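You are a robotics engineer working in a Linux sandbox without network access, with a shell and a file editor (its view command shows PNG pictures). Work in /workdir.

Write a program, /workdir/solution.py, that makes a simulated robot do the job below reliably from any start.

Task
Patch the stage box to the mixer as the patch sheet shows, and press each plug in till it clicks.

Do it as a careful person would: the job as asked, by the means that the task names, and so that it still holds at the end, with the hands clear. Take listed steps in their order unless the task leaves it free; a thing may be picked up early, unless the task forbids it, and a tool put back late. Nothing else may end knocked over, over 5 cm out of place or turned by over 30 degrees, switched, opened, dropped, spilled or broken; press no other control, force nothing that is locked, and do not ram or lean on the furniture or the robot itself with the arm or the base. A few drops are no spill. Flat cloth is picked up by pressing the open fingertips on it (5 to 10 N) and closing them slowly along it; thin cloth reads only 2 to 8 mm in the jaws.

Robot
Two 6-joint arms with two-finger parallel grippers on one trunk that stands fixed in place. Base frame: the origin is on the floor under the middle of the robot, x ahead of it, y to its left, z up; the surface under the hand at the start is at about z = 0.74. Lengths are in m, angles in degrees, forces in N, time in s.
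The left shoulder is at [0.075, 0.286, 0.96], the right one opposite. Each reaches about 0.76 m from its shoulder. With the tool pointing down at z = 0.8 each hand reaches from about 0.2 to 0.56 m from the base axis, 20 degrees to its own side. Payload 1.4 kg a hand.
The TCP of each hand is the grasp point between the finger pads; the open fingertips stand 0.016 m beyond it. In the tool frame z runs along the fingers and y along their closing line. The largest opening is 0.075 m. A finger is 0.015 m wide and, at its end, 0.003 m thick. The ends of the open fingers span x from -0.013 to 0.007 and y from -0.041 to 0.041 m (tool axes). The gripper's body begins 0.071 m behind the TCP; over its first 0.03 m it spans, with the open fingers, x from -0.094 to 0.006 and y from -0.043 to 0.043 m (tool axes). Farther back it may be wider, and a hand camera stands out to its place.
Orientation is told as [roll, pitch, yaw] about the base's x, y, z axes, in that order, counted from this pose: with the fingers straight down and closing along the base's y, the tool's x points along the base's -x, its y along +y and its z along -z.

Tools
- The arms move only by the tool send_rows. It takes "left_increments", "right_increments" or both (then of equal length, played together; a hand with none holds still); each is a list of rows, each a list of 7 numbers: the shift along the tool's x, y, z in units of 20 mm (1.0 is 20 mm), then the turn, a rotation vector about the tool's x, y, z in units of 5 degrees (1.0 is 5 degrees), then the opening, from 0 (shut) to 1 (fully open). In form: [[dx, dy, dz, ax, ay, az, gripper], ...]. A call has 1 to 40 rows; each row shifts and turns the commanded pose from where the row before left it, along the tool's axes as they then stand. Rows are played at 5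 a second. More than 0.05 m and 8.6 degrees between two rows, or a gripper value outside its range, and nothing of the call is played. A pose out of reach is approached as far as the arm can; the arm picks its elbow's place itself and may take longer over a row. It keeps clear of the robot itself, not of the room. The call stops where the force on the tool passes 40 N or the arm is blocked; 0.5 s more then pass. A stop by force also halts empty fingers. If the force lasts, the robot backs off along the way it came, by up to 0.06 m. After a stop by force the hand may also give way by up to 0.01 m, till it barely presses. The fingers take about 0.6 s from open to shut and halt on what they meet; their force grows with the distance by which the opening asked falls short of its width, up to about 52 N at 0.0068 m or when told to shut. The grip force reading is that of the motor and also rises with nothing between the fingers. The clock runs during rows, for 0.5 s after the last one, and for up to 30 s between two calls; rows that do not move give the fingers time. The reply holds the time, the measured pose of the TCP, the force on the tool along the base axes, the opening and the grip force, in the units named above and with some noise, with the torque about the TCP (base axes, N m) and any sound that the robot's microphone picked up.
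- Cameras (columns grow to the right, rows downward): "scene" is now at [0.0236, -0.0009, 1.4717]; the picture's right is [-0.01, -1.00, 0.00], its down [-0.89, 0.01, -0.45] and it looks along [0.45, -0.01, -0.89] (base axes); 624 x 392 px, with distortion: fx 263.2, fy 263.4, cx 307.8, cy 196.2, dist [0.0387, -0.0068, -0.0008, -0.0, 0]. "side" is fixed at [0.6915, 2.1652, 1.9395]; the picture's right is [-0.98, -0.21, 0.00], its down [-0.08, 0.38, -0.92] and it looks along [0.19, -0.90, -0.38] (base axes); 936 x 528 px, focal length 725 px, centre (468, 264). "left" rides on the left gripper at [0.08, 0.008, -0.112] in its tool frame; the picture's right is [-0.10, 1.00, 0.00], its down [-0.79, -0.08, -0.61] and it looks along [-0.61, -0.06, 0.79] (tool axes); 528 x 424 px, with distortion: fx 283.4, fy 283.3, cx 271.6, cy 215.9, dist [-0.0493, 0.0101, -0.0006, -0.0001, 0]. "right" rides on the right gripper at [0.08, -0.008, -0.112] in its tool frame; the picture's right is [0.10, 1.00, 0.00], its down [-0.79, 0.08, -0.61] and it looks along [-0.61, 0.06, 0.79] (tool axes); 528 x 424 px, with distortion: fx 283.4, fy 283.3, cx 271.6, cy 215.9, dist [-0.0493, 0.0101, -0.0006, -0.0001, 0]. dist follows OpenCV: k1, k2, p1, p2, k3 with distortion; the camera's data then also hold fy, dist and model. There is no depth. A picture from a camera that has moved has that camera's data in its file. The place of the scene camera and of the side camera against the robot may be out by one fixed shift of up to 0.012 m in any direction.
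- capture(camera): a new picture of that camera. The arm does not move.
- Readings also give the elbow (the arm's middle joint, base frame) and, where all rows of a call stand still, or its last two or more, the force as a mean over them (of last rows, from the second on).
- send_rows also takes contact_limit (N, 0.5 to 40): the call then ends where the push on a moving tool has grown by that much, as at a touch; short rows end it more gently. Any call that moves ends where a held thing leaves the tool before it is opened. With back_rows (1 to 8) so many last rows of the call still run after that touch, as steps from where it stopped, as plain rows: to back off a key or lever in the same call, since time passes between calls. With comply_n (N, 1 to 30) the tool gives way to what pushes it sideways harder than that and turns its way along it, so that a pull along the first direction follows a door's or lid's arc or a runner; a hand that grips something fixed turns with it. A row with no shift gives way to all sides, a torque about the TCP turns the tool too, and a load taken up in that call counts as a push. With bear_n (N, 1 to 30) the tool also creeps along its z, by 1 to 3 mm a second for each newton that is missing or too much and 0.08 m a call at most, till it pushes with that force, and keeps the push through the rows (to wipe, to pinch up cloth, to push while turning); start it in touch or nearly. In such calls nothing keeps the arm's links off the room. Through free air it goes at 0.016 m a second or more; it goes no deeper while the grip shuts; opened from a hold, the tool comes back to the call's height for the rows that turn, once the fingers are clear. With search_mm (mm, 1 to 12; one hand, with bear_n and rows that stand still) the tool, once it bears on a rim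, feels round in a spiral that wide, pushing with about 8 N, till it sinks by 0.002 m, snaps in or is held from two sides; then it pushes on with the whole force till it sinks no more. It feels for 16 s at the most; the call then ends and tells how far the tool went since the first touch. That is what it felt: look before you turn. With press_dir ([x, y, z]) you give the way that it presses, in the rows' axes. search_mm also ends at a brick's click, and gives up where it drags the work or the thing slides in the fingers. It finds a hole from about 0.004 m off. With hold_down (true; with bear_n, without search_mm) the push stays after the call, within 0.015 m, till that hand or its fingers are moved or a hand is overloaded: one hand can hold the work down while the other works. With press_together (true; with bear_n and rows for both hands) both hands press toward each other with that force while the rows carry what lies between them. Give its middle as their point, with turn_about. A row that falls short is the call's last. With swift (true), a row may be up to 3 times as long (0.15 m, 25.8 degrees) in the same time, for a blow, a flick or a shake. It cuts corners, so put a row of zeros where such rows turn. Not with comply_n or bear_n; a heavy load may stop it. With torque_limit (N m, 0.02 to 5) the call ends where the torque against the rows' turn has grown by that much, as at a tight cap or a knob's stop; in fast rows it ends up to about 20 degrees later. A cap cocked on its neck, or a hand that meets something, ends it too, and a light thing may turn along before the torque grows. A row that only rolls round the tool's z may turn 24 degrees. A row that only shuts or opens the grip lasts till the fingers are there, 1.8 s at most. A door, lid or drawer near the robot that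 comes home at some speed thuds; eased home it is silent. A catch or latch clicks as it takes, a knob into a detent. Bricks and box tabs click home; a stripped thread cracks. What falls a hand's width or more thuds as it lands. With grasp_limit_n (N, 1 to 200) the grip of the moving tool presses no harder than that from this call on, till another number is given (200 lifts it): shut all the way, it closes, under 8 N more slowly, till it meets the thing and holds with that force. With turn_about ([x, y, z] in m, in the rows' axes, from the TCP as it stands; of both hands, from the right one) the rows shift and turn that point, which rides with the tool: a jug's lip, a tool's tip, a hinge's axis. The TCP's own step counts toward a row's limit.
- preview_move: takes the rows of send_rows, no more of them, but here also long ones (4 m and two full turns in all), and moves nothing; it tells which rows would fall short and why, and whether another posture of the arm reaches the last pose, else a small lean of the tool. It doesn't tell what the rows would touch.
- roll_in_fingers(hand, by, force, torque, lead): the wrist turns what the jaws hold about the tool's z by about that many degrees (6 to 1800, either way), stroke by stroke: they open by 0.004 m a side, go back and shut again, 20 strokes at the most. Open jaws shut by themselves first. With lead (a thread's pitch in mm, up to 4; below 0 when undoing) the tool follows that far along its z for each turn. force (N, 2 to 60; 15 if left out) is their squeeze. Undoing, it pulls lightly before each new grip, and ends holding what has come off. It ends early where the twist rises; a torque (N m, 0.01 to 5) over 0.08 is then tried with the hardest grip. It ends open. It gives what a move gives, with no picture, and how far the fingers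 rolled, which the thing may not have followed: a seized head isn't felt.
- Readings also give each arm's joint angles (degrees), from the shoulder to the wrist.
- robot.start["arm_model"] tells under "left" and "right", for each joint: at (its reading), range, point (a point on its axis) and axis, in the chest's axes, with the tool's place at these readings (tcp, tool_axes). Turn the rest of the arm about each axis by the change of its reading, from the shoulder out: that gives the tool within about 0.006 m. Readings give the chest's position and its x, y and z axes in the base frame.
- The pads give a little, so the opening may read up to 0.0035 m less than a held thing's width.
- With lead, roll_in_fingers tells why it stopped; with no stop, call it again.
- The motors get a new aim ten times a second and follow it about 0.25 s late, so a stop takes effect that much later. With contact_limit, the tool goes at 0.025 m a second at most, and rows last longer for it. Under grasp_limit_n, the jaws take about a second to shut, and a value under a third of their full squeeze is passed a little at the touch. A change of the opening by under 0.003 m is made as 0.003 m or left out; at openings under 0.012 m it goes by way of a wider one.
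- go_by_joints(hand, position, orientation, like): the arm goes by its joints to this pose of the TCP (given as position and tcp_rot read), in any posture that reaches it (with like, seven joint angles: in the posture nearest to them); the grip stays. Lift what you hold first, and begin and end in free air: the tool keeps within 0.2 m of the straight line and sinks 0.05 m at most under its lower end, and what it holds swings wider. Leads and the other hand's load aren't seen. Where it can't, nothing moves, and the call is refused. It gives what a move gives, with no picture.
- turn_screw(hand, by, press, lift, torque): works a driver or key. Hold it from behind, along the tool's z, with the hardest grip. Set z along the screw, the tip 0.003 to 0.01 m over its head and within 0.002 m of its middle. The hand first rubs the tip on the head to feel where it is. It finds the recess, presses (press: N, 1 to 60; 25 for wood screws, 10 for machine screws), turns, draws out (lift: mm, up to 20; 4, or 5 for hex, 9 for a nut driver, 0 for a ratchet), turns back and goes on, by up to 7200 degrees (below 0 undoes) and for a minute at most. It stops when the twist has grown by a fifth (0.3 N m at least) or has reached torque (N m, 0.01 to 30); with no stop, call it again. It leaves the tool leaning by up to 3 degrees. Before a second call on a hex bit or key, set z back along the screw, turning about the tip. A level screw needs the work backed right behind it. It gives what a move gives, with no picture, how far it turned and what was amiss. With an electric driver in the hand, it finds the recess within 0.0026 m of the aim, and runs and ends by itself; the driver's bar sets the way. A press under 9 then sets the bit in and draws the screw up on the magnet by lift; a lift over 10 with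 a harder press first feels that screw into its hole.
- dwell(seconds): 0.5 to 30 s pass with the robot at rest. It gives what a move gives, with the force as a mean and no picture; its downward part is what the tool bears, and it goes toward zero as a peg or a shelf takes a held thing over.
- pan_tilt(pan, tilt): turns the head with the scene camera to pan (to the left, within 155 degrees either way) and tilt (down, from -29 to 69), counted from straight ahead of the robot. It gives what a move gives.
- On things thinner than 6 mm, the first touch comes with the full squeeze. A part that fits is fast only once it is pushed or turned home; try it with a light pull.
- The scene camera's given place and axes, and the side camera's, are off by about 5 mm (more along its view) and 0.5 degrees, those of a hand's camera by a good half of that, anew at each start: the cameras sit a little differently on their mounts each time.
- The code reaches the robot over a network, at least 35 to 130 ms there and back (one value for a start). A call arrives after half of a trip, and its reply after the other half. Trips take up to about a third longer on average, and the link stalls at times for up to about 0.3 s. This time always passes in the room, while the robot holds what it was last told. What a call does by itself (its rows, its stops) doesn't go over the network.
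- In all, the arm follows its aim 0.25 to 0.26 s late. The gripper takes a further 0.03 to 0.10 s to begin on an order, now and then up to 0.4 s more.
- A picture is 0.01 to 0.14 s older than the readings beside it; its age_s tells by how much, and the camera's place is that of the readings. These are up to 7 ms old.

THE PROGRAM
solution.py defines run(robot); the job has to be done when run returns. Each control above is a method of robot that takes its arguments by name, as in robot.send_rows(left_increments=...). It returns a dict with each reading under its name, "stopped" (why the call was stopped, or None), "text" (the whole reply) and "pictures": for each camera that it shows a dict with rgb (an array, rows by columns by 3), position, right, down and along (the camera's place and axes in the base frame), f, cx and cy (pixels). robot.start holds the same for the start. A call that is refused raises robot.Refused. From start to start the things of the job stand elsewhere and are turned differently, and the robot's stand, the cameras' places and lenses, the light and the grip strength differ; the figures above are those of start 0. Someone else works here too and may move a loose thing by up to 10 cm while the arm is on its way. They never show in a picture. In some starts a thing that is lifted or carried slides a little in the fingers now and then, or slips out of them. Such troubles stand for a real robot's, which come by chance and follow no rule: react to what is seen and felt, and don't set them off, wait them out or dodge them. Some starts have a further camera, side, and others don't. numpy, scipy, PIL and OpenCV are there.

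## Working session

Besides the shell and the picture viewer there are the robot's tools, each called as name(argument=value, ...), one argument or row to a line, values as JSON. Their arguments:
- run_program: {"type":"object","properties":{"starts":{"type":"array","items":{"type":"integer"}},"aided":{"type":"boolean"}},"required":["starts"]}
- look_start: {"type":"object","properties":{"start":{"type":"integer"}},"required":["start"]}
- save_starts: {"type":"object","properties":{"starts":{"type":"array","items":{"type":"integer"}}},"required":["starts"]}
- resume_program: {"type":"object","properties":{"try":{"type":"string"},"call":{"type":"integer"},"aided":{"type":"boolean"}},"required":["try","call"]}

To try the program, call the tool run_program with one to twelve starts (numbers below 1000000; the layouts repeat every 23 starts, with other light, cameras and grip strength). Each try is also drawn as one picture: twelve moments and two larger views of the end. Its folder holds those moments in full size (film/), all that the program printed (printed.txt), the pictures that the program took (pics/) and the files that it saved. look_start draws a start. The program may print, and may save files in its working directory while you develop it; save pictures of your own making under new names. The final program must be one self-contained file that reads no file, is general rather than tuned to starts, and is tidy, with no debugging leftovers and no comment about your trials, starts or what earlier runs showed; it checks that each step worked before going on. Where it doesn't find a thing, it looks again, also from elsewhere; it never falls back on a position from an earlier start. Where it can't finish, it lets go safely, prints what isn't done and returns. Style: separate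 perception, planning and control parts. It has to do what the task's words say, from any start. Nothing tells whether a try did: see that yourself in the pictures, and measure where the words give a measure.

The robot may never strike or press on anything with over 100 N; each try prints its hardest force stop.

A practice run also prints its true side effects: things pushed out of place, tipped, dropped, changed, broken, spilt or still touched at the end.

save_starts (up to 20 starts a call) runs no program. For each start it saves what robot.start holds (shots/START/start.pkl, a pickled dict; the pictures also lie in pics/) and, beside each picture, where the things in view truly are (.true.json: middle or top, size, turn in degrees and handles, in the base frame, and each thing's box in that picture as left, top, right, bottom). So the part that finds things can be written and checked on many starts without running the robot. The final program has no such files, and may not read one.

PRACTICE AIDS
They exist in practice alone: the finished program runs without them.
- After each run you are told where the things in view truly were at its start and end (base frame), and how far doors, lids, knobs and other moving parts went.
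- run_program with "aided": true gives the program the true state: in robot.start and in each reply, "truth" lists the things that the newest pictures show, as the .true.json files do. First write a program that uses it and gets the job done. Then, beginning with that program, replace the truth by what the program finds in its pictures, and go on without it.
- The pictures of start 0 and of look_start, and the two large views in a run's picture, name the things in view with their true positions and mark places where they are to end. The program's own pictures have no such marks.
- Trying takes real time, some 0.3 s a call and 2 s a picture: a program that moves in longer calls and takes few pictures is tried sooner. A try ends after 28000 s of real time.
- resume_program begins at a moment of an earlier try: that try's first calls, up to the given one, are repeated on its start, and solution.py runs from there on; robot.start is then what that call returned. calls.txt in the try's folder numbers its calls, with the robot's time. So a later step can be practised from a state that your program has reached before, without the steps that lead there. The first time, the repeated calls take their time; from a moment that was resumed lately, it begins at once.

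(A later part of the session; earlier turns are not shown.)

```bash
cd /workdir && sed -n 420,790p src/80_job.py
```

```text
        self.arms.grip(hand, max(self.arms.grips[hand], np.clip(shut_on + 13 * MM, LEAVING_OPENING, FULL_OPENING)))
        self.arms.move(hand, self.arms.tool(hand) @ shift(z=-BACK_OFF))

    def pull_aside(self, plug, hand, way):
        """Lifts a plug by its pinched cord and lays it down again, nose first, a level shift away."""
        start, tail = self.arms.tool(hand), unit(plug.pose[:3, 2] * (1, 1, 0))
        down = way + (self.calibration.table() + PLUG_RADIUS + 5 * MM - apply(plug.pose, TAIL * Z)[2]) * Z
        high = (self.calibration.table() + 0.13 - start[2, 3]) * Z
        for offset in (high, high + way - 0.05 * tail, down + 0.06 * Z - 0.05 * tail, down):
            self.arms.move(hand, frame(position=offset) @ start)
        plug.pose = frame(position=down) @ plug.pose
        self.let_go(hand)

    def stretch(self, plug, way, **options):
        """Shifts the held plug as far along a way as a seated other end lets it. Returns whether it got there."""
        tool, shares = self.arms.tool(self.hand), np.linspace(1, 0, 21)
        tails = apply(self.in_hand(), TAIL * Z) + shares[:, None] * way
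        free = (np.linalg.norm(tails - self.leash.point, axis=1) < self.leash.length) | (plug.partner not in self.room.seated)
        return self.arms.move(self.hand, frame(position=(shares * free).max() * way) @ tool, stride=2, **options)

    def tug(self, plug):
        """Draws the held plug outward, harder than usual, to free a cord that is caught under a panel's edge."""
        self.check_grip(plug)
        mixer = self.calibration.panel("mixer")
        now, picked = apply(inverse(mixer), np.array([self.arms.tool(self.hand)[:3, 3], self.picked_at]))
        goal = np.array([picked[0] - 0.05, np.sign(picked[1]) * max(0.3, abs(picked[1]) + 0.05), max(now[2], 0.01)])
        self.stretch(plug, mixer[:3, :3] @ (goal - now), leeway=0.06)

    def free_cord(self, plug):
        """Tries in turn to lift the held plug's cord off what it has caught on, to tug it free, and to turn the hand
        out of a cord."""
        plug.hold_ups += 1
        toward_catch = 0.06 * unit(self.arms.lags[self.hand][0]) * (1, 1, 0)
        self.park(OTHER[self.hand])
        rise = self.calibration.table() + 0.33 - self.arms.tool(self.hand)[2, 3]
        if plug.hold_ups % 3 == 1:
            self.stretch(plug, toward_catch + rise * Z, leeway=0.025)
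        elif plug.hold_ups % 3 == 2:
            self.tug(plug)
        else:
            self.give_way(self.hand)

    def pick(self, plug):
        self.locate(plug)
        if plug in self.room.seated:
            return
        planner, neighbours = self.planner(plug), self.neighbours(plug)
        options = planner.picks(plug.pose, neighbours, plug.failed_grasps)
        if not options:
            raise Trouble(f"no hand can take the {plug} where it lies")
        _, hand, grasp, opening = options[0]
        self.park(OTHER[hand])
        self.travel_to(hand, plug.pose @ grasp @ shift(z=-BACK_OFF), opening)
        plug.failed_grasps.append(grasp)
        pose = plug.pose
        seen = self.refit(plug, self.arms.picture(hand), 4 * MM, (4 * DEG, 4 * DEG, 15 * DEG))
        self.close_in(plug, hand, pose, grasp, seen is not None)
        if holds_cord(grasp):
            return self.pull_aside(plug, hand, planner.way_aside(plug.pose, neighbours))
        self.hand, self.held, self.picked_at = hand, inverse(plug.pose) @ self.arms.tool(hand), plug.middle()
        self.check_grip(plug)
        if not stands_in(pose, planner.socket) and not self.arms.move(hand, shift(z=0.06) @ self.arms.tool(hand)):
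            self.tug(plug)
        self.study_grasp(plug)
        plug.failed_grasps.clear()
        if not stands_in(pose, planner.socket) and self.may_be_entwined(plug):
            self.lift_clear(plug, planner)

    def may_be_entwined(self, plug):
        """Whether a lead that is not begun lies on the same side as the loose end of one that is."""
        return plug.partner not in self.room.seated and any(
            end.partner in self.room.seated and self.off_mixer(end) * self.off_mixer(plug) > 0 for end in self.loose_plugs())

    def lift_clear(self, plug, planner):
        """Lifts a whole lead till all other cords have slid off it, and lays its other end down again clear of them."""
        side, neighbours = np.sign(self.off_mixer(plug)), self.neighbours(plug, plug.partner)
        top = planner.hoist(self.hand, self.held, plug.pose, planner.landing_place(side, neighbours))
        if top is not None:
            self.travel(self.hand, top)
            cords = cord_points(self.arms.overview(), self.calibration.table())
            plug.partner.pose = planner.landing_place(side, neighbours, cords)
            for joints in planner.lowering(self.hand, self.held, self.in_hand(), plug.partner.pose):
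                self.travel(self.hand, joints)
            plug.pose = self.in_hand()

    def put_down(self, plug):
        hand = self.hand
        pose = self.planner(plug).resting_place(hand, self.held, self.in_hand(), self.neighbours(plug))
        self.travel_to(hand, shift(z=0.03) @ pose @ self.held)
        self.arms.move(hand, pose @ self.held)
        plug.pose = pose
        self.let_go(hand)

    def hand_over(self, plug, planner):
        giver, taker, near = self.hand, OTHER[self.hand], None
        for _ in range(4):
            grasp, near = planner.next_hand_over(giver, self.held, near)
            plug.failed_meetings = planner.failed_meetings + [near]
            self.park(taker)
            self.travel_to(giver, near @ self.held)
            self.study_grasp(plug)
            self.travel_to(taker, unrolled(plug.pose, near) @ grasp @ shift(z=-BACK_OFF), TAKING_OPENING)
            seen = self.refit(plug, self.arms.picture(taker), 5 * MM, (3 * DEG, 3 * DEG, 15 * DEG))
            if seen is not None:
                self.held = inverse(plug.pose) @ seen @ self.held
            pose = unrolled(plug.pose, near)
            roll = inverse(pose) @ plug.pose
            if planner.cost_to_go(taker, inverse(roll) @ grasp) < planner.cost_to_go(taker, grasp) + 0.8:
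                break
            near = near @ roll
        self.close_in(plug, taker, pose, grasp, seen is not None)
        if not self.arms.holds_plug(taker):
            raise Trouble(f"the {taker} hand missed the {plug}")
        self.hand, self.held = taker, inverse(plug.pose) @ self.arms.tool(taker)
        plug.failed_meetings.pop()
        self.let_go(giver)
        self.travel(giver, PARKING[giver], stride=2)
        self.study_grasp(plug)

    # ---- plugging in

    def sight_socket(self, plug):
        """Sees the held plug and its socket in one picture. Returns the socket's pose and where the nose's tip is in it.
        A poor fit of the panel is put down to plugs and cords in the way only once the panel's place has been checked."""
        picture, checked = self.study_grasp(plug, at_socket=True), plug.panel in self.checked_panels
        fit = track_panel(picture, plug.panel, self.calibration.panel(plug.panel), 3.5 * MM, 0.7 * DEG)
        if fit.count < 20 or fit.share < (0.3 if checked else 0.65) or not checked and off_by_a_socket(picture, plug.panel, fit):
            raise PanelMoved(f"the {plug.panel} is not where it was")
        socket, nose = socket_pose(fit.pose, plug.index), NOSE_LENGTH[plug.kind]
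        tip = apply(inverse(socket) @ plug.pose, -nose * Z)
        if self.looks_in_vain >= (1 if tip[2] < -nose - 5 * MM else 8):
            raise PlugSwung(f"the {plug} is out of sight in the fingers")
        return socket, tip

    def hover(self, plug, socket, height):
        back, nose = inverse(self.held), NOSE_LENGTH[plug.kind]
        if separation(socket, self.in_hand())[1] > 25 * DEG:
            raise Trouble(f"the {plug} has turned in the fingers")
        self.arms.settle(self.hand, socket @ shift(z=nose + height) @ self.held, 0.7 * MM, apply(back, -nose * Z), back[:3, 2], 7)

    def line_up(self, plug, aside, detour):
        """Brings the nose just over its socket, or a little aside. By a detour it comes in low, to push away a cord that
        lies there. Returns the pose of the place that it is over."""
        self.hover(plug, self.sight_socket(plug)[0], 8 * MM)
        socket = self.sight_socket(plug)[0]
        for height in () if detour is None else (8 * MM, 2 * MM):
            self.arms.move(self.hand, socket @ shift(*detour) @ shift(z=NOSE_LENGTH[plug.kind] + height) @ self.held, 0.3)
        for _ in range(3):
            self.hover(plug, socket @ shift(*aside), 2.3 * MM)
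            socket, tip = self.sight_socket(plug)
            if np.linalg.norm(tip[:2] - aside) < 1.3 * MM:
                break
        return socket @ shift(*aside)

    def press(self, plug, socket, held, depth, force):
        """Presses the plug along its socket. Returns whether the hand has stayed over it, as far as the arm's give allows,
        and was not stopped."""
        nose = NOSE_LENGTH[plug.kind]
        pose, tip = socket @ shift(z=nose - depth) @ held, apply(inverse(held), -nose * Z)
        if not self.arms.push(self.hand, self.room.pushing_aim(self.hand, pose, tip, -force * Z)[0]):
            return False
        astray = step_between(socket, self.arms.tool(self.hand) @ inverse(held))
        return np.linalg.norm(astray[:2]) < (5 + 0.35 * force) * MM and np.linalg.norm(astray[3:]) < (6 + 0.15 * force) * DEG

    def nose_enters(self, plug, socket, held):
        """Presses lightly and sees whether the nose has sunk into the socket's middle; in doubt a little harder."""
        self.press(plug, socket, held, 2 * MM, 3)
        for force, enough in ((8, 0.8 * MM), (12, 0.3 * MM)):
            self.press(plug, socket, held, 2 * MM, force)
            if self.arms.clicked:
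                return True
            tip = self.sight_socket(plug)[1]
            entry = -tip[2] - np.linalg.norm(tip[:2]) / 2
            if abs(entry) > enough:
                return entry > 0
        return False

    def drive_home(self, plug, socket, held):
        """Presses ever harder on a plug whose nose has entered, till it clicks. Returns whether it is home."""
        nose = NOSE_LENGTH[plug.kind]
        for _ in range(3):
            for force in range(10, 41, 4):
                if self.arms.clicked or not self.press(plug, socket, held, nose, force):
                    break
            self.arms.relax(self.hand)
            self.press(plug, socket, held, nose, 0)
            if self.arms.clicked:
                return True
            (socket, tip), held = self.sight_socket(plug), self.held
            if force > 30 and not self.looks_in_vain and np.linalg.norm(tip + (HOME_DEPTH[plug.kind] + MM) * Z) < 3 * MM:
                return True
            if tip[2] > -4 * MM or np.linalg.norm(tip[:2]) > 5 * MM or self.looks_in_vain:
                break
        return False

    def try_socket(self, plug, aside, detour):
        """Lines the plug up and, if its nose enters, drives it home. Returns whether it is home."""
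        socket = self.line_up(plug, aside, detour)
        nose, held = NOSE_LENGTH[plug.kind], self.held
        self.arms.move(self.hand, socket @ shift(z=nose - 1.5 * MM) @ held, 0.1)
        if self.nose_enters(plug, socket, held) and self.drive_home(plug, socket, held):
            return True
        self.press(plug, socket, held, 0, 0)
        self.arms.move(self.hand, socket @ shift(z=nose + 0.01) @ held, 0.3)
        return False

    def find_way_in(self, plug, planner):
        self.park(OTHER[self.hand])
        self.travel(self.hand, planner.upright_place(self.hand, self.held, plug.pose))
        self.study_grasp(plug)
        if planner.insertion_cost(self.hand, self.held) == np.inf:
            raise Trouble(f"the {plug} has turned in the fingers")
        self.travel_to(self.hand, plug.socket(self.calibration) @ shift(z=NOSE_LENGTH[plug.kind] + 0.02) @ self.held)
        if not any(self.try_socket(plug, aside * unit(self.held[:2, 2]), detour) for aside, detour in SOCKET_TRIES):
            raise Trouble(f"the {plug} does not go in")

    def insert(self, plug, planner):
        hand, socket = self.hand, plug.socket(self.calibration)
        self.arms.clicked = False
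        if stands_in(plug.pose, socket):
            self.checked_panels.add(plug.panel)
        try:
            if not (stands_in(plug.pose, socket) and self.drive_home(plug, self.sight_socket(plug)[0], self.held)):
                self.find_way_in(plug, planner)
        except Trouble as trouble:
            if self.arms.holds_plug(hand) and separation(self.in_hand(), socket)[0] < 0.03:
                self.arms.move(hand, shift(z=0.03) @ self.arms.tool(hand), 0.3)
            if isinstance(trouble, PanelMoved):
                self.find_panel_again(plug.panel)
            raise
        self.room.seated.append(plug)
        self.checked_panels.clear()
        if plug.partner.pose is not None and plug.partner not in self.room.seated:
            plug.partner.pose = frame(position=self.leash.point - apply(plug.partner.pose, TAIL * Z)) @ plug.partner.pose
        self.let_go(hand)
        self.travel(hand, PARKING[hand], stride=1)

    # ---- the whole job

    def advance(self, plug):
        """Takes the next step toward a plug's socket."""
        if self.hand is None:
            return self.pick(plug)
        planner = self.planner(plug)
        cost_to_go = planner.cost_to_go(self.hand, self.held)
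        if stands_in(plug.pose, planner.socket) or planner.insertion_cost(self.hand, self.held) < max(3.5, cost_to_go + 0.5):
            return self.insert(plug, planner)
        if cost_to_go < np.inf:
            return self.hand_over(plug, planner)
        self.put_down(plug)

    def recover(self, plug, trouble):
        """Draws back each hand that does not hold the plug, frees a cord that has caught, and lays down a plug that has
        swung round."""
        if self.hand is not None:
            plug.pose = self.in_hand()
        for hand in HANDS:
            if hand != self.hand or not self.arms.holds_plug(hand):
                if self.arms.grips[hand] < FULL_OPENING and np.abs(self.arms.joints(hand) - PARKING[hand]).max() > 3 * DEG:
                    self.let_go(hand)
                    with suppress(Trouble):
                        self.travel(hand, PARKING[hand], stride=1)
        with suppress(Trouble):
            if isinstance(trouble, HeldUp) and trouble.hand == self.hand:
                self.free_cord(plug)
            if isinstance(trouble, PlugSwung) and self.hand is not None:
                self.put_down(plug)

    def patch(self, plug):
        """Works on a plug till it is in, or till it lies on the table after some setbacks."""
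        limit, in_hand = plug.setbacks + 3, 0
        for steps in range(40):
            if plug in self.room.seated or self.hand is None and (plug.setbacks >= limit or steps >= 12):
                return
            try:
                in_hand = 0 if self.hand is None else in_hand
                if self.hand and (in_hand % 4 == 3 or steps >= 16):
                    self.put_down(plug)
                else:
                    self.advance(plug)
            except Trouble as trouble:
                print(f"{plug}: {trouble}")
                plug.setbacks, in_hand = plug.setbacks + 1, in_hand + 1
                self.recover(plug, trouble)
        raise Trouble(f"the {plug} can be neither plugged in nor put down")

    def off_mixer(self, plug):
        """How far to the left of the mixer's middle a plug's lead lies, as far as that is known."""
        ends = [end.middle() for end in (plug, plug.partner) if end.pose is not None and end not in self.room.seated]
        return apply(inverse(self.calibration.panel("mixer")), np.mean(ends, 0))[1] if ends else 0

    def crosses_row(self, female):
        """Whether a stage box plug's cord lies along most of the box for as long as its other end is loose."""
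        return np.sign(self.off_mixer(female)) * SOCKET_Y[female.index] < -0.03

    def awkwardness(self, plug):
        """The sort key for what to do next. The stage box is filled first, while no plug stands before it and no slack
        lies on it, and no cord is drawn over a lead that is not begun. The mixer ends follow from the topmost cord down;
        only a cord that lies along the box is taken off it at once."""
        if plug.kind == "male":
            begun = plug.partner in self.room.seated
            stage, rest = 0 if begun and self.crosses_row(plug.partner) else 2, [-self.room.seated.index(plug.partner) if begun else 1]
        else:
            others = [other for other in self.loose_plugs() if other.kind == "female" and other is not plug]
            in_the_way = sum(0 < self.off_mixer(other) * self.off_mixer(plug) < self.off_mixer(plug) ** 2 for other in others)
            under_slack = sum((other.index - plug.index) * (other.index - plug.partner.index) <= 0 for other in others)
            stage, rest = 1, [plug.pose is None, in_the_way, self.crosses_row(plug) * (1 + under_slack)]
        return plug.setbacks // 6, stage, plug.setbacks // 3, *rest

    def patch_all(self):
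        for _ in range(6 * len(self.plugs)):
            waiting = [plug for plug in self.loose_plugs() if plug.setbacks < 12]
            if waiting:
                self.patch(min(waiting, key=self.awkwardness))
            if self.arms.popped:
                self.inspect()

    def inspect(self):
        """Looks at all plugs that were put in. Those that stand raised count as loose again, and so do those that are
        not to be seen after a plug was heard to pop out. Returns whether all are still home."""
        unseen, self.arms.popped, amiss = np.inf if self.arms.popped else 0, False, []
        for name in PANELS:
            plugs = [plug for plug in self.room.seated if plug.panel == name]
            heights = self.look_into_sockets(plugs) if plugs else {}
            amiss += [plug for plug in plugs if heights.get(plug, unseen) > RAISED]
        for plug in amiss:
            print(f"{plug}: not home in its socket")
            self.room.seated.remove(plug)
        return not amiss

    def work(self):
        self.calibrate()
        self.read_sheet()
        self.survey()
        for _ in range(3):
            self.patch_all()
            if self.inspect():
                break

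    def withdraw(self):
        """Lets go, low over the table, of what a hand may still hold, and takes both hands out of the way."""
        if self.hand is not None:
            tool = self.arms.tool(self.hand)
            drop = max(tool[2, 3] - self.room.ground(tool[:3, 3]) - 0.04, 0)
            self.arms.move(self.hand, shift(z=-drop) @ tool, contact_limit=15)
            self.let_go(self.hand)
        for hand in HANDS * 2:
            try:
                self.park(hand)
            except Trouble:
                self.arms.move(hand, shift(z=0.05) @ self.arms.tool(hand))


def run(robot):
    job = Job(robot)
    for step in (job.work, job.withdraw):
        try:
            step()
        except Trouble as trouble:
            print(f"Given up: {trouble}")
    undone = [f"the {plug} is not in {plug.panel} socket {SOCKET_NAMES[plug.panel][plug.index]}" for plug in job.loose_plugs()]
    if undone or not job.plugs:
        print("Not done:", "; ".join(undone) or "no lead is patched")
    else:
        print("All leads are patched as the sheet shows.")
```

```bash
cd /workdir && sed -n 1,30p src/35_plugs.py && sed -n 195,255p src/35_plugs.py && cat dev/hooks.py
```

```text
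# ======================================================================================================================
# Perception: the plugs
# ======================================================================================================================
# A plug's frame lies on its axis where the nose meets the body: z toward the cord, the white stripe toward -x.

KINDS = ("female", "male")
PANEL_OF = {"female": "stage box", "male": "mixer"}
NOSE_LENGTH, NOSE_RADIUS = {"female": 11 * MM, "male": 13.9 * MM}, {"female": 8.9 * MM, "male": 7.9 * MM}
HOME_DEPTH = {"female": 9.9 * MM, "male": 11.8 * MM}
PLUG_RADIUS, BAND_RADIUS, BOOT_RADII = 9.9 * MM, 10.15 * MM, (9.6 * MM, 4.4 * MM)
BAND, TAIL = (22.85 * MM, 40.65 * MM), 57.2 * MM
STRIPE, STRIPE_HALF_WIDTH, STRIPE_RADIUS = (3.2 * MM, 37.8 * MM), 1.7 * MM, 10.05 * MM
AT_BAND = shift(z=np.mean(BAND))
SILVER, RAISED = 0.4, 3.2 * MM
SIDES = np.arange(36) * 10 * DEG


def in_view(picture, points, margin=1.0 * MM):
    return picture.shows(points, margin) & ~behind_panels(picture.panels, picture.pose[:3, 3], points, -3 * MM)


def plug_edges(picture, pose, colour, kind, with_stripe, with_nose=True):
    """The edges of a plug that the picture should show."""
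    eye = apply(inverse(pose), picture.pose[:3, 3])
    bearing, distance = np.arctan2(eye[1], eye[0]), max(np.hypot(*eye[:2]), 0.02)
    edges, mix, silver = Edges(), COLOUR_MIXES[colour], kind == "male"
    tip = -NOSE_LENGTH[kind]

    def outline(ends, radii, count, sign, **more):
        taper = (radii[0] - radii[1]) / (ends[1] - ends[0])
    chosen = best(attempts([starts[0], starts[4], prior], (6, 4, 3, 2, 2)))
    if chosen[1].share < 0.9:
        sight = unit(apply(chosen[1].pose, AT_BAND[:3, 3]) - picture.pose[:3, 3])
        chosen = best([chosen, *attempts(frame(position=np.outer((-10, -5, 5, 10), sight * MM)) @ chosen[1].pose, (4, 3, 2, 2))])
    _, fit, with_stripe = chosen
    rolled, clearness = find_stripe(picture, fit.pose, colour)
    if clearness < 0.3 if with_stripe else clearness > 0.55:
        _, fit, with_stripe = attempt(unrolled(fit.pose, prior) if with_stripe else rolled, not with_stripe, (3, 2, 2))
    return PlugFit(fit, Likeness(picture, fit.pose[None], colour), with_stripe, clearness)


def stripe_evidence(picture, fit, colour):
    """How well the picture agrees with the stripe being on each side of a fitted plug. A stripe that is faint or seen at
    a slant may be a glint."""
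    outward, eye = -ring(SIDES), unit(apply(inverse(fit.pose @ AT_BAND), picture.pose[:3, 3]))
    points = apply(fit.pose, (STRIPE_RADIUS * outward[:, None] + np.linspace(*STRIPE, 6)[:, None] * Z).reshape(-1, 3))
    shown = (in_view(picture, points) & ~picture.under_cords(points, colour)).reshape(len(SIDES), -1).mean(1)
    shown *= np.clip((outward @ unit(eye * (1, 1, 0)) - 0.2) / 0.25, 0, 1)
    weight = fit.with_stripe * (1e4 if fit.clearness > 0.7 and outward[0] @ eye > 0.55 else 10)
    return 1 - 0.97 * shown ** 2 + weight * np.exp(15 * (np.cos(SIDES) - 1))


# A plug as one picture shows it in its socket: how far its band is from home, and that offset's information matrix.
Sight = namedtuple("Sight", "offset information")


def home_pose(socket, kind):
    return socket @ shift(z=NOSE_LENGTH[kind] - HOME_DEPTH[kind])


def sight_in_socket(picture, colour, kind, socket):
    """Fits a plug that should be home in a socket; None if it is not seen. Its distance from the eye is not trusted."""
    home, stiffness, band = home_pose(socket, kind), springs((0.7 * MM, 0.7 * MM, 5 * MM), 4 * DEG), AT_BAND[:3, 3]
    fit = fit_plug(picture, colour, kind, home, stiffness, with_nose=False)
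    if not (fit.good() or fit.share > 0.55 and fit.count > 20):
        return None
    carry, ray = np.c_[np.eye(3), np.cross(band, np.eye(3))], unit(apply(inverse(home), picture.pose[:3, 3]) - band)
    covariance = (4 * carry @ np.linalg.inv(fit.information + stiffness) @ carry.T
                  + (0.4 * MM / fit.share ** 2) ** 2 * (np.eye(3) + 100 * np.outer(ray, ray)))
    return Sight(apply(inverse(home) @ fit.pose, band) - band, np.linalg.inv(covariance))


def stance_in_socket(sights):
    """The pose, counted from home, of a plug that may be raised and lean a little; and the spread of its height."""
    covariance = np.linalg.inv(np.diag([(2.2 * MM) ** -2] * 2 + [0]) + sum(sight.information for sight in sights))
    offset = covariance @ sum(sight.information @ sight.offset for sight in sights)
    return frame(turn(np.cross(Z, offset) / np.mean(BAND)), offset * Z), np.sqrt(covariance[2, 2])


def surely_home(sights):
    stance, spread = stance_in_socket(sights)
    return stance[2, 3] + 2.5 * spread < RAISED


def unrolled(pose, like):
    """A plug's pose, rolled about its axis to be as near as may be to another."""
    turned = pose[:3, :3].T @ like[:3, :3]
    return pose @ frame(turn(np.arctan2(turned[1, 0] - turned[0, 1], turned[0, 0] + turned[1, 1]) * Z))


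def lying_poses(point, headings, slopes=0.0):
import pickle, time, traceback
np.set_printoptions(precision=1,suppress=True,linewidth=220)
DEV={'n':0,'call':0,'fits':[],'truth':{},'pics':{},'depth':0}
CAP=2800
SC=np.r_[[1000]*3,[1/DEG]*3]
def desc(g):
    z=g[:3,2];b=np.arccos(-z[2])/DEG*(1 if g[2,0]<0 else -1);c=apply(g,CAMERA_MOUNT['left'][:3,3]*[1,0,1])
    return '%s%.0f b%.0f f%.0f'%('R' if holds_rear(g) else 'N',apply(g,8*MM*Z)[2]*1000,b,np.arctan2(z[1],z[0])/DEG)
LOG=[]
def say(*a):
    if not LOG: LOG.append(open('log.txt','w'))
    LOG[0].write(' '*DEV['depth']+' '.join(str(x) for x in a)+'\n');LOG[0].flush()
import builtins
def print(*a):
    say('!!',*a)
    if ' plug: ' not in str(a[0]) or 'Traceback' in str(a[0]): builtins.print(*a)
class TimeUp(BaseException): pass
class Spy:
    def __init__(s,r): s.r=r;s.start=r.start;s.Refused=r.Refused
    def capture(s,camera):
        r=s.r.capture(camera=camera);DEV['n']+=camera in HANDS;DEV['call']+=1
        for t in r.get('truth',[]): DEV['truth'][t['name']]=t
        return r
    def send_rows(s,**k):
        if DEV.get('preview') and len(list(k.values())[0])>4:
            t=s.r.preview_move(**{a:b for a,b in k.items() if 'incr' in a})['text'];DEV['call']+=1
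            if 'short' in t or DEV['preview']==1: say('PREVIEW',t[:600]);DEV['preview']=2
        r=s.r.send_rows(**k);DEV['call']+=1
        if r['clock']>CAP: raise TimeUp()
        h='left' if 'left_increments' in k else 'right'
        extra=[l for l in r['text'].split('\n') if l.strip() and not l.startswith(('left','right','chest','head','clock','stops so'))]
        F=np.array(r[h+'_contact_force'])
        if extra or r['stopped'] or len(k)>1 or np.linalg.norm(F)>18: say('#%d'%DEV['call'],h,{a:b for a,b in k.items() if 'incr' not in a and a!='press_dir'},'t%.0f'%r['clock'],'F',F,'w',r[h+'_gripper_width'],'STOP' if r['stopped'] else '',r['stopped'] or '',extra)
        return r
    def go_by_joints(s,**k):
        DEV['call']+=1
        try: r=s.r.go_by_joints(**k)
        except Exception as e: say('RELAX REFUSED',e);raise
        extra=[l for l in r['text'].split('\n') if l.strip() and not l.startswith(('left','right','chest','head','clock'))]
        d=(np.array(r[k['hand']+'_position'])-k['position'])*1000
        if any('heard' in l for l in extra) or r['stopped'] or abs(d).max()>12: say('RELAX',d,r['stopped'],extra)
        return r
    def __getattr__(s,n): return getattr(s.r,n)
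def wrap(cls,name,after=None,before=None):
    f=getattr(cls,name)
    def g(self,*a,**k):
        if before: say('>',name,before(self,*a,**k));DEV['depth']+=1
        try: r=f(self,*a,**k)
        finally:
            if before: DEV['depth']-=1
        if after:
            t=after(self,r,*a,**k)
            if t: say(name,t)
        return r
    setattr(cls,name,g)
def _pic(self,p,hand):
    p.n=DEV['n'];DEV['pics'][p.n]=dict(pose=p.pose,panels=p.panels,grippers=p.grippers,hand=hand,call=DEV['call'],read=p.read,focal=p.focal,centre=p.centre,distortion=p.distortion)
wrap(Arms,'picture',_pic)
_fp=fit_plug
def fit_plug(picture,colour,kind,prior,stiff,*a,**k):
    f=_fp(picture,colour,kind,prior,stiff,*a,**k)
    if kind and 'least_score' not in k:
        DEV['fits'].append(('plug',picture.n,picture.pose,colour,kind,f.pose,f.with_stripe,prior,stiff))
        say('pic%d %s fit'%(picture.n,picture.hand),colour,kind,'share %.2f n%.0f sc%.1f fr%.2f st%d'%(f.share,f.count,f.score,f.front,f.with_stripe),step_between(prior,f.pose)*SC,'' if f.good() else 'BAD')
    return f
_fps=find_plugs
def find_plugs(picture,colour,*a):
    r=_fps(picture,colour,*a)
    for f in r:
        DEV['fits'].append(('plug',picture.n,picture.pose,colour,f.kind() or 'female',f.pose,f.with_stripe,None,None));say(' found',colour,f.kind(),'fr%.2f s%.2f n%.0f sc%.1f st%d'%(f.front,f.share,f.count,f.score,f.with_stripe),f.pose[:3,3]*1000,f.pose[:3,2])
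    return r
def _scan(self,r,p,*a):
    o=[]
    for pl in r:
        t=DEV['truth'].get(str(pl));o.append('%s%s%s%s'%(pl.colour[0],pl.kind[0],(pl.middle()*1000).round().astype(int),'' if not t else 'e%.0f'%(1000*np.linalg.norm(pl.middle()-t['centre']))))
    return 'pic%d '%p.n+' '.join(o)
wrap(Job,'scan',_scan)
_fpa=track_panel
def track_panel(picture,name,pose,a,b):
    f=_fpa(picture,name,pose,a,b)
    if 1:
        DEV['fits'].append(('panel',picture.n,picture.pose,name,f.pose));say('pic%d'%picture.n,name,'share %.2f n%.0f/%.0f'%(f.share,f.count,f.expected),step_between(pose,f.pose)*SC)
    return f
for _n in ('pick','insert','hand_over','locate','put_down','pull_aside','recover','try_socket','tug','free_cord','drive_home','lift_clear'): wrap(Job,_n,before=lambda s,p,*a,**k:'%s call%d t%.0f cpu%.0f'%(p,DEV['call'],s.arms.reading['clock'],time.process_time()))
wrap(Job,'study_grasp',lambda s,r,p,*a,**k:'%s %s w%.1f'%(s.hand,desc(s.held),s.arms.opening(s.hand)*1000))
wrap(Job,'sight_socket',lambda s,r,p,*a,**k:'tip %s tilt %s F %s'%(r[1]*1000,step_between(r[0],p.pose)[3:]/DEG,s.arms.force(s.hand)))
wrap(GraspPlanner,'picks',lambda s,r,*a:['%.1f %s %s o%.0f'%(c,h,desc(g),o*1000) for c,h,g,o in r[:2]] or 'none')
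wrap(GraspPlanner,'next_hand_over',lambda s,r,g,held,*a:'%s at %s gap %.0f'%(desc(r[0]),(r[1][:3,3]*1000).round(),grasps_gap(g,held,r[0][None])[0]*1000))
wrap(GraspPlanner,'lowering',lambda s,r,h,held,now,l:'%s land %s'%([(forward(h,q)[:3,3]*1000).round() for q in r],apply(l,22*MM*Z)*1000))
wrap(Arms,'grip',lambda s,r,h,o:'w%.1f'%(s.opening(h)*1000) if o==0 and not s.holds_plug(h) else '')
wrap(Arms,'settle',lambda s,r,h,goal,*a,**k:'%s'%(step_between(goal,s.tool(h))*SC))
wrap(Arms,'follow',lambda s,r,h,path,*a,**k:('lag %s F %s'%(s.lags[h][0]*1000,s.force(h)) if np.linalg.norm(s.lags[h][0])>0.008 else '') if r else 'FAILED lag '+str(s.lags[h].ravel()*SC)+' %s miss %s goal %s q %s now %s'%(h,step_between(forward(h,path[-1]),s.tool(h))*SC,forward(h,path[-1])[:3,3]*1000,s.calibration.read_joints(h,path[-1])/DEG,s._read_joints(h)/DEG))
wrap(Job,'press',lambda s,r,p,socket,held,d,f:'%dN %s'%(f,step_between(socket,s.arms.tool(s.hand)@inverse(held))*SC))
def dump(job=None):
    pickle.dump({'fits':DEV['fits'],'pics':DEV['pics'],'panels':job and {n:job.calibration.panel(n) for n in job.calibration.place_of},'cal':job and job.calibration.__dict__|{'mount_fits':{}},'plugs':job and {str(p):p.pose for p in job.plugs}},open('log.pkl','wb'))

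for _n in ('find_panel_again','survey','calibrate','read_sheet','inspect','withdraw','give_way'): wrap(Job,_n,before=lambda s,*a,**k:'%s call%d t%.0f cpu%.0f'%(a,DEV['call'],s.arms.reading['clock'],time.process_time()))
wrap(Calibration,'add_sight',lambda s,r,hand,read,cam,name,fit,moved:'pic%d %s %s s%.2f %s %s'%(DEV['n'],hand,name,fit.share,fit.pose[:3,3]*1000,'NEW PLACE' if moved else ''))
wrap(Job,'look_into_sockets',lambda s,r,*a:{str(p):round(h*1000,1) for p,h in r.items()} or 'nothing')
_sis=sight_in_socket
def sight_in_socket(*a):
    r=_sis(*a)
    if r: say('   sight',r.offset*1000,stance_in_socket([r])[0][2,3]*1000,stance_in_socket([r])[1]*1000)
    return r
wrap(Job,'read_sheet',lambda s,r:[(str(p),p.index) for p in s.plugs])
wrap(Job,'__init__',lambda s,r,*a:DEV.update(job=s))
_run=run
def run(robot):
    try: _run(Spy(robot))
    except TimeUp: print('TIME UP')
    except Exception: print(traceback.format_exc())
    job=DEV['job']
    import resource
    print('SEATED',len(job.room.seated),*['%s%s%d'%(p.colour[0],p.kind[0].upper(),p.setbacks) for p in job.plugs if p.setbacks])
    dump(job)
```

```bash
cd /workdir && grep -c "not home" runs/0{32,34,35,40,41}_start*/log.txt | grep -v ":0"; grep -c "pop" runs/0{32,34,35,40,41}_start*/log.txt | grep -v ":0"; echo; grep -n -A40 "> inspect" runs/041_start109/log.txt | cut -c1-170 | head -70
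```

```text
runs/034_start80/log.txt:1
runs/034_start85/log.txt:5
runs/035_start82/log.txt:3
runs/034_start85/log.txt:1

790:> inspect () call1497 t1803 cpu164
791- pic190 mixer share 1.00 n265/265 [ 1.1 -0.3  2.7 -0.3 -0.3  0.1]
792- pic190 left fit orange male share 0.97 n60 sc3.3 fr0.26 st1 [-0.4 -0.2  0.2  1.1  2.1 -1.6] 
793-    sight [ 0.8 -0.8  0.1] 0.7628953693920694 1.5397950055611942
794- pic190 left fit red male share 0.88 n65 sc3.8 fr0.27 st1 [-0.2 -0.  -0.4  1.3  1.5 -0.5] 
795-    sight [ 0.6 -0.7 -0.4] 0.2970891171211757 2.047437596180612
796- pic190 left fit yellow male share 0.75 n38 sc3.1 fr0.28 st1 [ 0.   0.2  1.1 -1.6  1.9  3. ] 
797-    sight [1.1 1.1 1.1] 0.7943406944311935 1.702046403588081
798- pic190 left fit blue male share 0.91 n67 sc3.3 fr0.25 st1 [ 0.4  0.1 -0.8 -1.4  1.8 -0.2] 
799-    sight [ 1.4  0.9 -0.8] 0.11759902812233887 2.4908214664198867
800- pic190 left fit green male share 0.93 n66 sc3.8 fr0.33 st1 [ 0.2 -0.1 -1.1  0.3  3.1  0.5] 
801-    sight [ 1.9 -0.3 -1.1] 0.2725178146254177 2.2268089247256357
802- pic191 mixer share 1.00 n244/245 [ 0.3  0.6  0.7  0.2 -0.1  0. ]
803- pic191 right fit orange male share 0.86 n63 sc3.8 fr0.21 st1 [ 0.  -0.1 -0.5 -1.7  2.5  0.2] 
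804-    sight [ 1.4  0.8 -0.6] 0.9493418936774586 2.503892108913077
805- pic191 right fit red male share 0.87 n64 sc3.0 fr0.28 st1 [ 0.1 -0.  -0.3 -0.2  0.7 -0.8] 
806-    sight [ 0.5  0.1 -0.3] -0.010659318457896156 1.9230245706144808
807- pic191 right fit yellow male share 0.75 n43 sc3.9 frnan st1 [ 0.7  0.4 -2.2 -1.4  3.8  0.6] 
808-    sight [ 2.8  1.2 -2.3] 1.1409531633627756 3.133127526564351
809- pic191 right fit blue male share 0.85 n39 sc2.8 fr0.31 st1 [ 0.1 -0.2  1.8 -0.6  0.2 -3.7] 
810-    sight [0.2 0.1 1.8] 1.8665675090025822 1.6700871667412716
811- pic191 right fit green male share 0.98 n60 sc2.7 fr0.33 st1 [-0.4  0.2  0.6  0.3  2.   2.2] 
812-    sight [0.7 0.  0.6] 0.8573646716348697 1.5992741703708768
813- look_into_sockets {'orange male plug': np.float64(1.0), 'red male plug': np.float64(0.2), 'yellow male plug': np.float64(0.6), 'blue male plug': np.float64(0.7), 'gr
814- pic192 stage box share 0.96 n171/178 [-0.3  1.4 -1.7  0.2  0.1  0.1]
815- pic192 left fit green female share 1.00 n24 sc2.3 fr0.17 st0 [-0.2 -0.   1.7 -1.7 -1.   0. ] 
816-    sight [-0.8  0.9  1.7] 0.9441231888778355 2.017109683862443
817- pic192 left fit blue female share 0.89 n70 sc3.2 fr0.22 st1 [ 0.3  0.1 -0.8  1.   0.8  2.5] 
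818-    sight [ 0.8 -0.5 -0.8] 0.00017355807640655327 2.3159357226790602
819- pic192 left fit orange female share 0.73 n19 sc1.6 fr0.17 st0 [ 0.3  0.1  2.4  2.1 -0.3 -0. ] BAD
820- pic192 left fit yellow female share 0.89 n61 sc3.7 fr0.17 st1 [ 0.2 -0.1 -0.8  2.8  0.7  1. ] 
821-    sight [ 0.6 -1.7 -0.9] 0.297868637162929 2.0042194049654727
822- pic192 left fit red female share 0.85 n56 sc3.8 fr0.30 st1 [ 0.8 -0.2 -1.4  0.4 -1.1  1.6] 
823-    sight [ 0.2 -0.5 -1.4] -1.0583207229055425 2.663090039825773
824- pic193 stage box share 0.96 n138/144 [-0.5  0.3 -1.1 -0.  -0.1 -0.1]
825- pic193 right fit green female share 0.80 n63 sc1.4 fr0.16 st1 [-0.  -0.1  0.4 -0.8  0.2 -3.1] 
826-    sight [0.1 0.3 0.4] 0.653119061722843 2.7283173167709944
827- pic193 right fit blue female share 0.92 n44 sc2.6 fr0.18 st1 [-0.3 -0.1  1.3  0.6  0.3  2.2] 
828-    sight [-0.2 -0.4  1.3] 1.003560098575745 1.682802618539968
829- pic193 right fit orange female share 0.73 n25 sc3.6 frnan st1 [ 0.6 -0.7 -0.5 -1.1  1.7  0. ] 
830-    sight [ 1.5 -0.1 -0.5] 1.2294748054288371 3.2244427741691046
```

```bash
cd /workdir && sed -n 1,260p src/65_grasps.py
```

```text
# ======================================================================================================================
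# Planning: grasps, hand-overs and insertions
# ======================================================================================================================
# A grasp is the tool's pose in the plug's frame. A plug goes in from a grasp of its rear with the camera facing the
# stripe. Two hands fit on one plug only if one has its rear and the other its front, so they take turns at the ends.

FRONT, REAR = 7 * MM, 35 * MM
PICK_SHAPES = [(FRONT, (90, 102, 114, 125, 135), (38, 29, 24)), (REAR, (60, 72, 85, 100), (38, 29, 24))]
CRAMPED_PICK_SHAPES = [(-1 * MM, (75, 90, 105), (29, 24)), (21 * MM, (75, 95), (29, 24)), (42 * MM, (25, 45, 70, 90), (29, 24)),
                       (TAIL + 8 * MM, (30, 50, 70, 90, 110), (26, 15, 11)), (TAIL + 20 * MM, (45, 70, 90, 110), (30, 20))]
MOVING_ASIDE = 6
TAKING_OPENING, LEAVING_OPENING, BACK_OFF = 44 * MM, 32 * MM, 50 * MM


def grasp_pose(along, lean, bearing, depth=10 * MM):
    """The fingers cross the plug's axis `along` it and reach `depth` past it. They lean from the way the nose points
    by `lean` (below 0: with the camera toward the cord) and come from `bearing` round the axis, counted from the stripe."""
    rotation = turn((bearing + np.pi * (lean < 0)) * Z) @ turn((np.pi - lean) * Y)
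    crossing = np.array([1.5 * MM, 0, FINGERTIP - (depth - 5.5 * MM * abs(np.cos(lean))) / abs(np.sin(lean))])
    return frame(rotation, along * Z - rotation @ crossing)


def holds_rear(grasp):
    return apply(grasp, 8 * MM * Z)[2] > (FRONT + REAR) / 2


def holds_cord(grasp):
    return apply(grasp, 8 * MM * Z)[2] > TAIL


def stands_in(pose, socket):
    """Whether a plug at a pose stands in a socket, home or not."""
    return separation(pose, socket)[0] < 0.02 and pose[2, 2] > np.cos(15 * DEG)


REAR_BEARINGS = np.array([0, 15, -15, 30, -30, 45, -45, 75, -75, 110, -110, 145, -145, 180]) * DEG
REAR_GRASPS = np.array([grasp_pose(REAR, lean * DEG, bearing) for lean in (32, 45) for bearing in REAR_BEARINGS]
                       + [grasp_pose(REAR + 3 * MM, 19 * DEG, bearing) for bearing in REAR_BEARINGS[:7]])
FRONT_GRASPS = np.array([grasp_pose(FRONT, lean * DEG, bearing * DEG) for lean in (-100, -120, -140)
                         for bearing in range(0, 360, 30)])


def meeting_poses(count=20000):
    """Poses of a plug in the air between the hands."""
    random = np.random.default_rng(0)
    return frame(Rotation.random(count, random).as_matrix(), random.uniform((0.3, -0.26, 0.92), (0.48, 0.26, 1.11), (count, 3)))


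def posture_cost(hand, tools):
    """How awkward tool poses are: near a joint limit, near the trunk or low; infinite out of reach."""
    margin = solve_joints(hand, tools)[1]
    camera, wrist = apply(tools, CAMERA_MOUNT[hand][:3, 3]), apply(tools, -TCP_FROM_WRIST)
    lowest = np.minimum(camera[..., 2], wrist[..., 2] - 0.04)
    cost = (0.5 * ramp(margin, 35 * DEG, 8 * DEG) + ramp(np.minimum(camera[..., 0], wrist[..., 0]), 0.2, 0.15)
            + 0.5 * ramp(lowest, 0.93, 0.85))
    return np.where(margin > 8 * DEG, cost, np.inf)


def gap_to_neighbours(spines, neighbours):
    """The least distance of each set of points from any of the neighbouring points."""
    return np.linalg.norm(spines[:, :, None] - neighbours, axis=-1).min((1, 2), initial=1.0)


def drape_cost(hangs, grasp):
    """How far a cord that hangs these ways, in the plug's frame, comes to lie over the gripper, where it may hook on.
    From a grasp of the rear it is to fall straight out of the slot between the fingers."""
    fingers = grasp[:3, 2]
    if not holds_rear(grasp):
        return 0.5 * ramp(hangs @ fingers, 0, -0.7)
    return 1.2 * ramp(hangs @ unit(unit(Z - fingers[2] * fingers) + 0.85 * fingers), 0.9, 0.3)


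def grasps_gap(giver, held, grasps):
    """The least distance between the two grippers while each of the grasps takes over from the one held."""
    taker, gaps = OTHER[giver], []
    for back, away, openings in ((0.025, 0, (HELD_OPENING, TAKING_OPENING)), (0, 0, (HELD_OPENING, TAKING_OPENING)),
                                 (0, 0, (HELD_OPENING, HELD_OPENING)), (0, 0, (LEAVING_OPENING, HELD_OPENING)),
                                 (0, 0.025, (LEAVING_OPENING, HELD_OPENING))):
        relative = shift(z=away) @ inverse(held) @ grasps @ shift(z=-back)
        for hand, pose, opening, others in ((giver, relative, *openings), (taker, inverse(relative), *openings[::-1])):
            gaps.append(gripper_gap(hand, opening, apply(pose, gripper_points(OTHER[hand], round(others / MM)))).min(1))
    return np.min(gaps, 0)


def pairing_costs(giver, held, grasps):
    """How ill each of the grasps suits the one held: the grippers must not touch, and the taker has to see the plug.
    Fingers that come from right behind it may shut on its cord."""
    gaps, costs = grasps_gap(giver, held, grasps), np.full(len(grasps), np.inf)
    eyes = apply(grasps @ shift(z=-0.015), CAMERA_MOUNT[OTHER[giver]][:3, 3])
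    for k in np.flatnonzero(gaps > 3 * MM):
        near_side = PLUG_SPINE + PLUG_RADIUS * unit(eyes[k] * (1, 1, 0))
        hidden = gripper_hides(giver, HELD_OPENING, apply(inverse(held), eyes[k]), apply(inverse(held), near_side), MM)
        costs[k] = ramp(gaps[k], 10 * MM, 3 * MM) + 2 * ramp(hidden.mean(), 0.45, 0.7)
    return costs + 0.7 * (grasps[:, 2, 2] < -np.cos(25 * DEG))


class GraspPlanner:
    """Finds the cheapest way, through hand-overs, from a grasp of a plug to its socket."""

    MEETINGS = meeting_poses()
    known_costs, known_pairings = {}, {}

    def __init__(self, room, socket, leash, setbacks, failed_meetings):
        """After setbacks the choices get a random part, so that what has failed is not simply tried again."""
        self.room, self.socket, self.leash, self.failed_meetings = room, socket, leash, failed_meetings
        self.random, self.doubt = np.random.default_rng(setbacks), min(0.5 * setbacks, 2.5)
        self.place_costs, self.hangs = self.place_cost(self.MEETINGS), self.hang(self.MEETINGS)
        self.values, self.grasp_costs = {}, {}

    def whim(self):
        return self.random.uniform(0, self.doubt)

    def hang(self, poses):
        """The way that the cord takes once it has left the plug, in the plug's frame."""
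        to_leash = (self.leash.point - apply(poses, TAIL * Z)) / CORD_LENGTH
        ways = unit(2 * to_leash * np.linalg.norm(to_leash, axis=-1, keepdims=True) - Z)
        return (ways[:, None] @ poses[:, :3, :3])[:, 0]

    def leash_cost(self, poses):
        to_leash = self.leash.point - apply(poses, TAIL * Z)
        lead = np.linalg.norm(to_leash, axis=-1) + 0.03 * (1 - (unit(to_leash) * poses[..., :3, 2]).sum(-1))
        return ramp(self.leash.length - lead, 0.08, 0.01) + ramp(self.leash.length - lead, 0, -0.015) + 0.3 * (1 - poses[..., 0, 2])

    def place_cost(self, poses):
        """How ill a plug's poses suit a hand-over; a cord that doubles back along the plug gets between the fingers."""
        costs = self.leash_cost(poses) + 0.15 * separation(poses, self.socket)[1] + ramp(self.hang(poses)[:, 2], -0.35, -0.75)
        for failed in self.failed_meetings:
            distance, angle = separation(failed, poses)
            costs += np.exp(-(distance / 0.15) ** 2 - (angle / (40 * DEG)) ** 2)
        return costs

    def arch_cost(self, tools):
        return ramp(self.room.depth_in_arches(tools), 0, 0.07)

    def insertion_cost(self, hand, grasp):
        """Infinite where the plug cannot be put in, and seen going in, from this grasp."""
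        camera = apply(grasp, CAMERA_MOUNT[hand][:3, 3])
        bearing = np.arctan2(-camera[1], -camera[0])
        if abs(bearing) > 58 * DEG or not 0.035 < camera[2] < 0.145 or not holds_rear(grasp):
            return np.inf
        joints, margins = solve_joints(hand, np.array([shift(z=-3 * MM), shift(z=0.045)]) @ self.socket @ grasp)
        if margins.min() < 4 * DEG:
            return np.inf
        gap = self.room.gap(Posture(hand, joints, LEAVING_OPENING)).min()
        if gap < 2 * MM:
            return np.inf
        to_body = self.room.pushing_aim(hand, self.socket @ grasp, inverse(grasp)[:3, 3], -28 * Z)[1]
        to_leash = unit((apply(inverse(self.socket), self.leash.point)) * (1, 1, 0))
        to_cords = self.room.gap_to_cords(apply(self.socket, np.outer((1, 0.8, 0.6), camera)))
        return (ramp(margins.min(), 25 * DEG, 4 * DEG) + ramp(gap, 12 * MM, 2 * MM) + 0.6 * ramp(abs(bearing), 0, 50 * DEG)
                + 2 * ramp(to_body, 0.015, 0) + 1.5 * ramp(to_cords[0], 0.07, 0.025) + ramp(to_cords.min(), 0.04, 0.01)
                + 1.5 * ramp(camera[2], 0.125, 0.06) * np.clip((0.12 - to_cords.min()) / 0.05, 0, 1)
                + ramp(unit(camera * (1, 1, 0)) @ to_leash, 0, 0.9))

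    def meeting_costs(self, hand, grasp, remember):
        key = hand, grasp.tobytes()
        if key not in self.grasp_costs:
            tools = self.MEETINGS @ grasp
            costs = self.known_costs[key] if key in self.known_costs else posture_cost(hand, tools).astype(np.float32)
            if remember:
                self.known_costs[key] = costs
            self.grasp_costs[key] = costs + drape_cost(self.hangs, grasp) + self.arch_cost(tools)
        return self.grasp_costs[key]

    def hand_overs(self, giver, held, depth, remember=False):
        """The grasps that can take over from the one held, each with the cost from here to the socket, best first."""
        taker, grasps = OTHER[giver], FRONT_GRASPS if holds_rear(held) else REAR_GRASPS
        onward = np.array([self.value(taker, grasp, depth - 1, True) for grasp in grasps])
        if not np.isfinite(onward).any():
            return []
        key = giver, held.tobytes()
        pairings = self.known_pairings[key] if key in self.known_pairings else pairing_costs(giver, held, grasps)
        if remember:
            self.known_pairings[key] = pairings
        giving = self.meeting_costs(giver, held, remember) + self.place_costs
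        options = [(1 + rest + (giving + self.meeting_costs(taker, grasp, True)).min(), grasp)
                   for grasp, rest in zip(grasps, pairings + onward) if rest < np.inf]
        return sorted((option for option in options if option[0] < np.inf), key=lambda option: option[0])

    def value(self, hand, grasp, depth=3, remember=False):
        """The cost from a grasp to the socket, with at most so many hand-overs."""
        key = hand, grasp.tobytes(), depth
        if key not in self.values:
            cost = self.insertion_cost(hand, grasp) if depth < 2 else self.value(hand, grasp, depth - 2, remember)
            if depth > 0 and cost > 2.5 + 1.5 * (depth > 1) and holds_rear(grasp) == (depth % 2 == 0):
                cost = min([cost] + [option[0] for option in self.hand_overs(hand, grasp, depth, remember)[:1]])
            self.values[key] = cost
        return self.values[key]

    def cost_to_go(self, hand, grasp):
        return self.value(hand, grasp, 2 if holds_rear(grasp) else 3)

    def meeting(self, giver, held, grasp, near=None):
        """The best pose of the plug for a hand-over (rather near the given one), and its cost."""
        taker = OTHER[giver]

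        def costs_of(poses):
            costs = self.place_cost(poses)
            for hand, hold in ((giver, held), (taker, grasp)):
                tools = poses @ hold
                costs += posture_cost(hand, tools) + 0.3 * posture_cost(hand, tools @ shift(z=-BACK_OFF))
                costs += drape_cost(self.hang(poses), hold) + self.arch_cost(tools)
            if near is not None:
                distance, angle = separation(near, poses)
                costs += 3 * distance + 0.3 * angle
            return costs

        def checked(poses, count):
            costs = costs_of(poses)
            order = [k for k in np.argsort(costs)[:count] if costs[k] < np.inf]
            poses, costs = poses[order], costs[order]
            for back in (0, BACK_OFF) if order else ():
                giving, taking = (Posture(hand, solve_joints(hand, poses @ tool @ shift(z=-back))[0], TAKING_OPENING)
                                  for hand, tool in ((giver, held), (taker, grasp)))
                links = np.linalg.norm(giving.balls[:, :, None] - taking.balls[:, None], axis=-1).min((1, 2)) - 0.085
                gap = np.min([links, self.room.gap(giving), self.room.gap(taking), giving.gap_to_points(taking.balls, taking.radii),
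                              taking.gap_to_points(giving.balls, giving.radii)], 0)
                costs = costs + np.where(gap > 0.012, 0.5 * ramp(gap, 0.04, 0.012), np.inf)
                costs += 3 * (self.room.depth_in_cords(giving) + self.room.depth_in_cords(taking))
            order = np.argsort(costs)
            return poses[order], costs[order]

        poses, costs = checked(self.MEETINGS if near is None else np.concatenate([near[None], self.MEETINGS]), 60)
        for size in (1.0, 0.6, 0.3):
            if len(poses):
                seeds = np.repeat(poses[:6], 150, 0)
                steps = self.random.normal(0, size, (len(seeds), 6)) * ([0.025] * 3 + [0.2] * 3)
                steps[::150] = 0
                poses, costs = checked(seeds @ step_pose(steps), 50)
        return (poses[0], costs[0]) if len(poses) else (None, np.inf)

    def next_hand_over(self, giver, held, near=None):
        """The other hand's grasp and the plug's pose for the next hand-over."""
        best, least = None, np.inf
        options = self.hand_overs(giver, held, 2 if holds_rear(held) else 3)
        giving = self.meeting_costs(giver, held, False) + self.place_costs
        for number, (cost, grasp) in enumerate(options[:12]):
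            if number >= 4 and best is not None:
                break
            pose, meeting_cost = self.meeting(giver, held, grasp, near)
            cost += self.whim() + meeting_cost - (giving + self.meeting_costs(OTHER[giver], grasp, True)).min()
            if cost < least:
                best, least = (grasp, pose), cost
        if best is None:
            raise Trouble("no way to pass the plug to the other hand")
        return best

    def upright_place(self, hand, held, now):
        """Joint angles at which the plug is turned as for its socket while its cord can still swing clear under it."""
        poses = frame(self.socket[:3, :3], self.MEETINGS[:2000, :3, 3] - 0.04 * Z)
        joints, margins = solve_joints(hand, poses @ held)
        costs = (self.leash_cost(poses) + 2 * separation(now, poses)[0] + 0.5 * ramp(margins, 20 * DEG, 5 * DEG)
                 + 3 * np.linalg.norm((poses[:, :3, 3] + 0.05 * X - self.leash.point)[:, :2], axis=1))
        order = np.argsort(np.where(margins > 4 * DEG, costs, np.inf))[:300]
        posture = Posture(hand, joints[order], HELD_OPENING, held)
        gap = np.minimum(self.room.gap(posture), posture.gap_to_arm(Posture(OTHER[hand], PARKING[OTHER[hand]], FULL_OPENING)))
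        return joints[order[np.argmin(costs[order] + 5 * ramp(gap, 0.035, 0.015) + 20 * self.room.depth_in_cords(posture))]]

    def landing_place(self, side, neighbours, cords=np.zeros((0, 3))):
        """A pose for the lead's other end, to one side of the panels: in the open, and where its cord will not drag it."""
```

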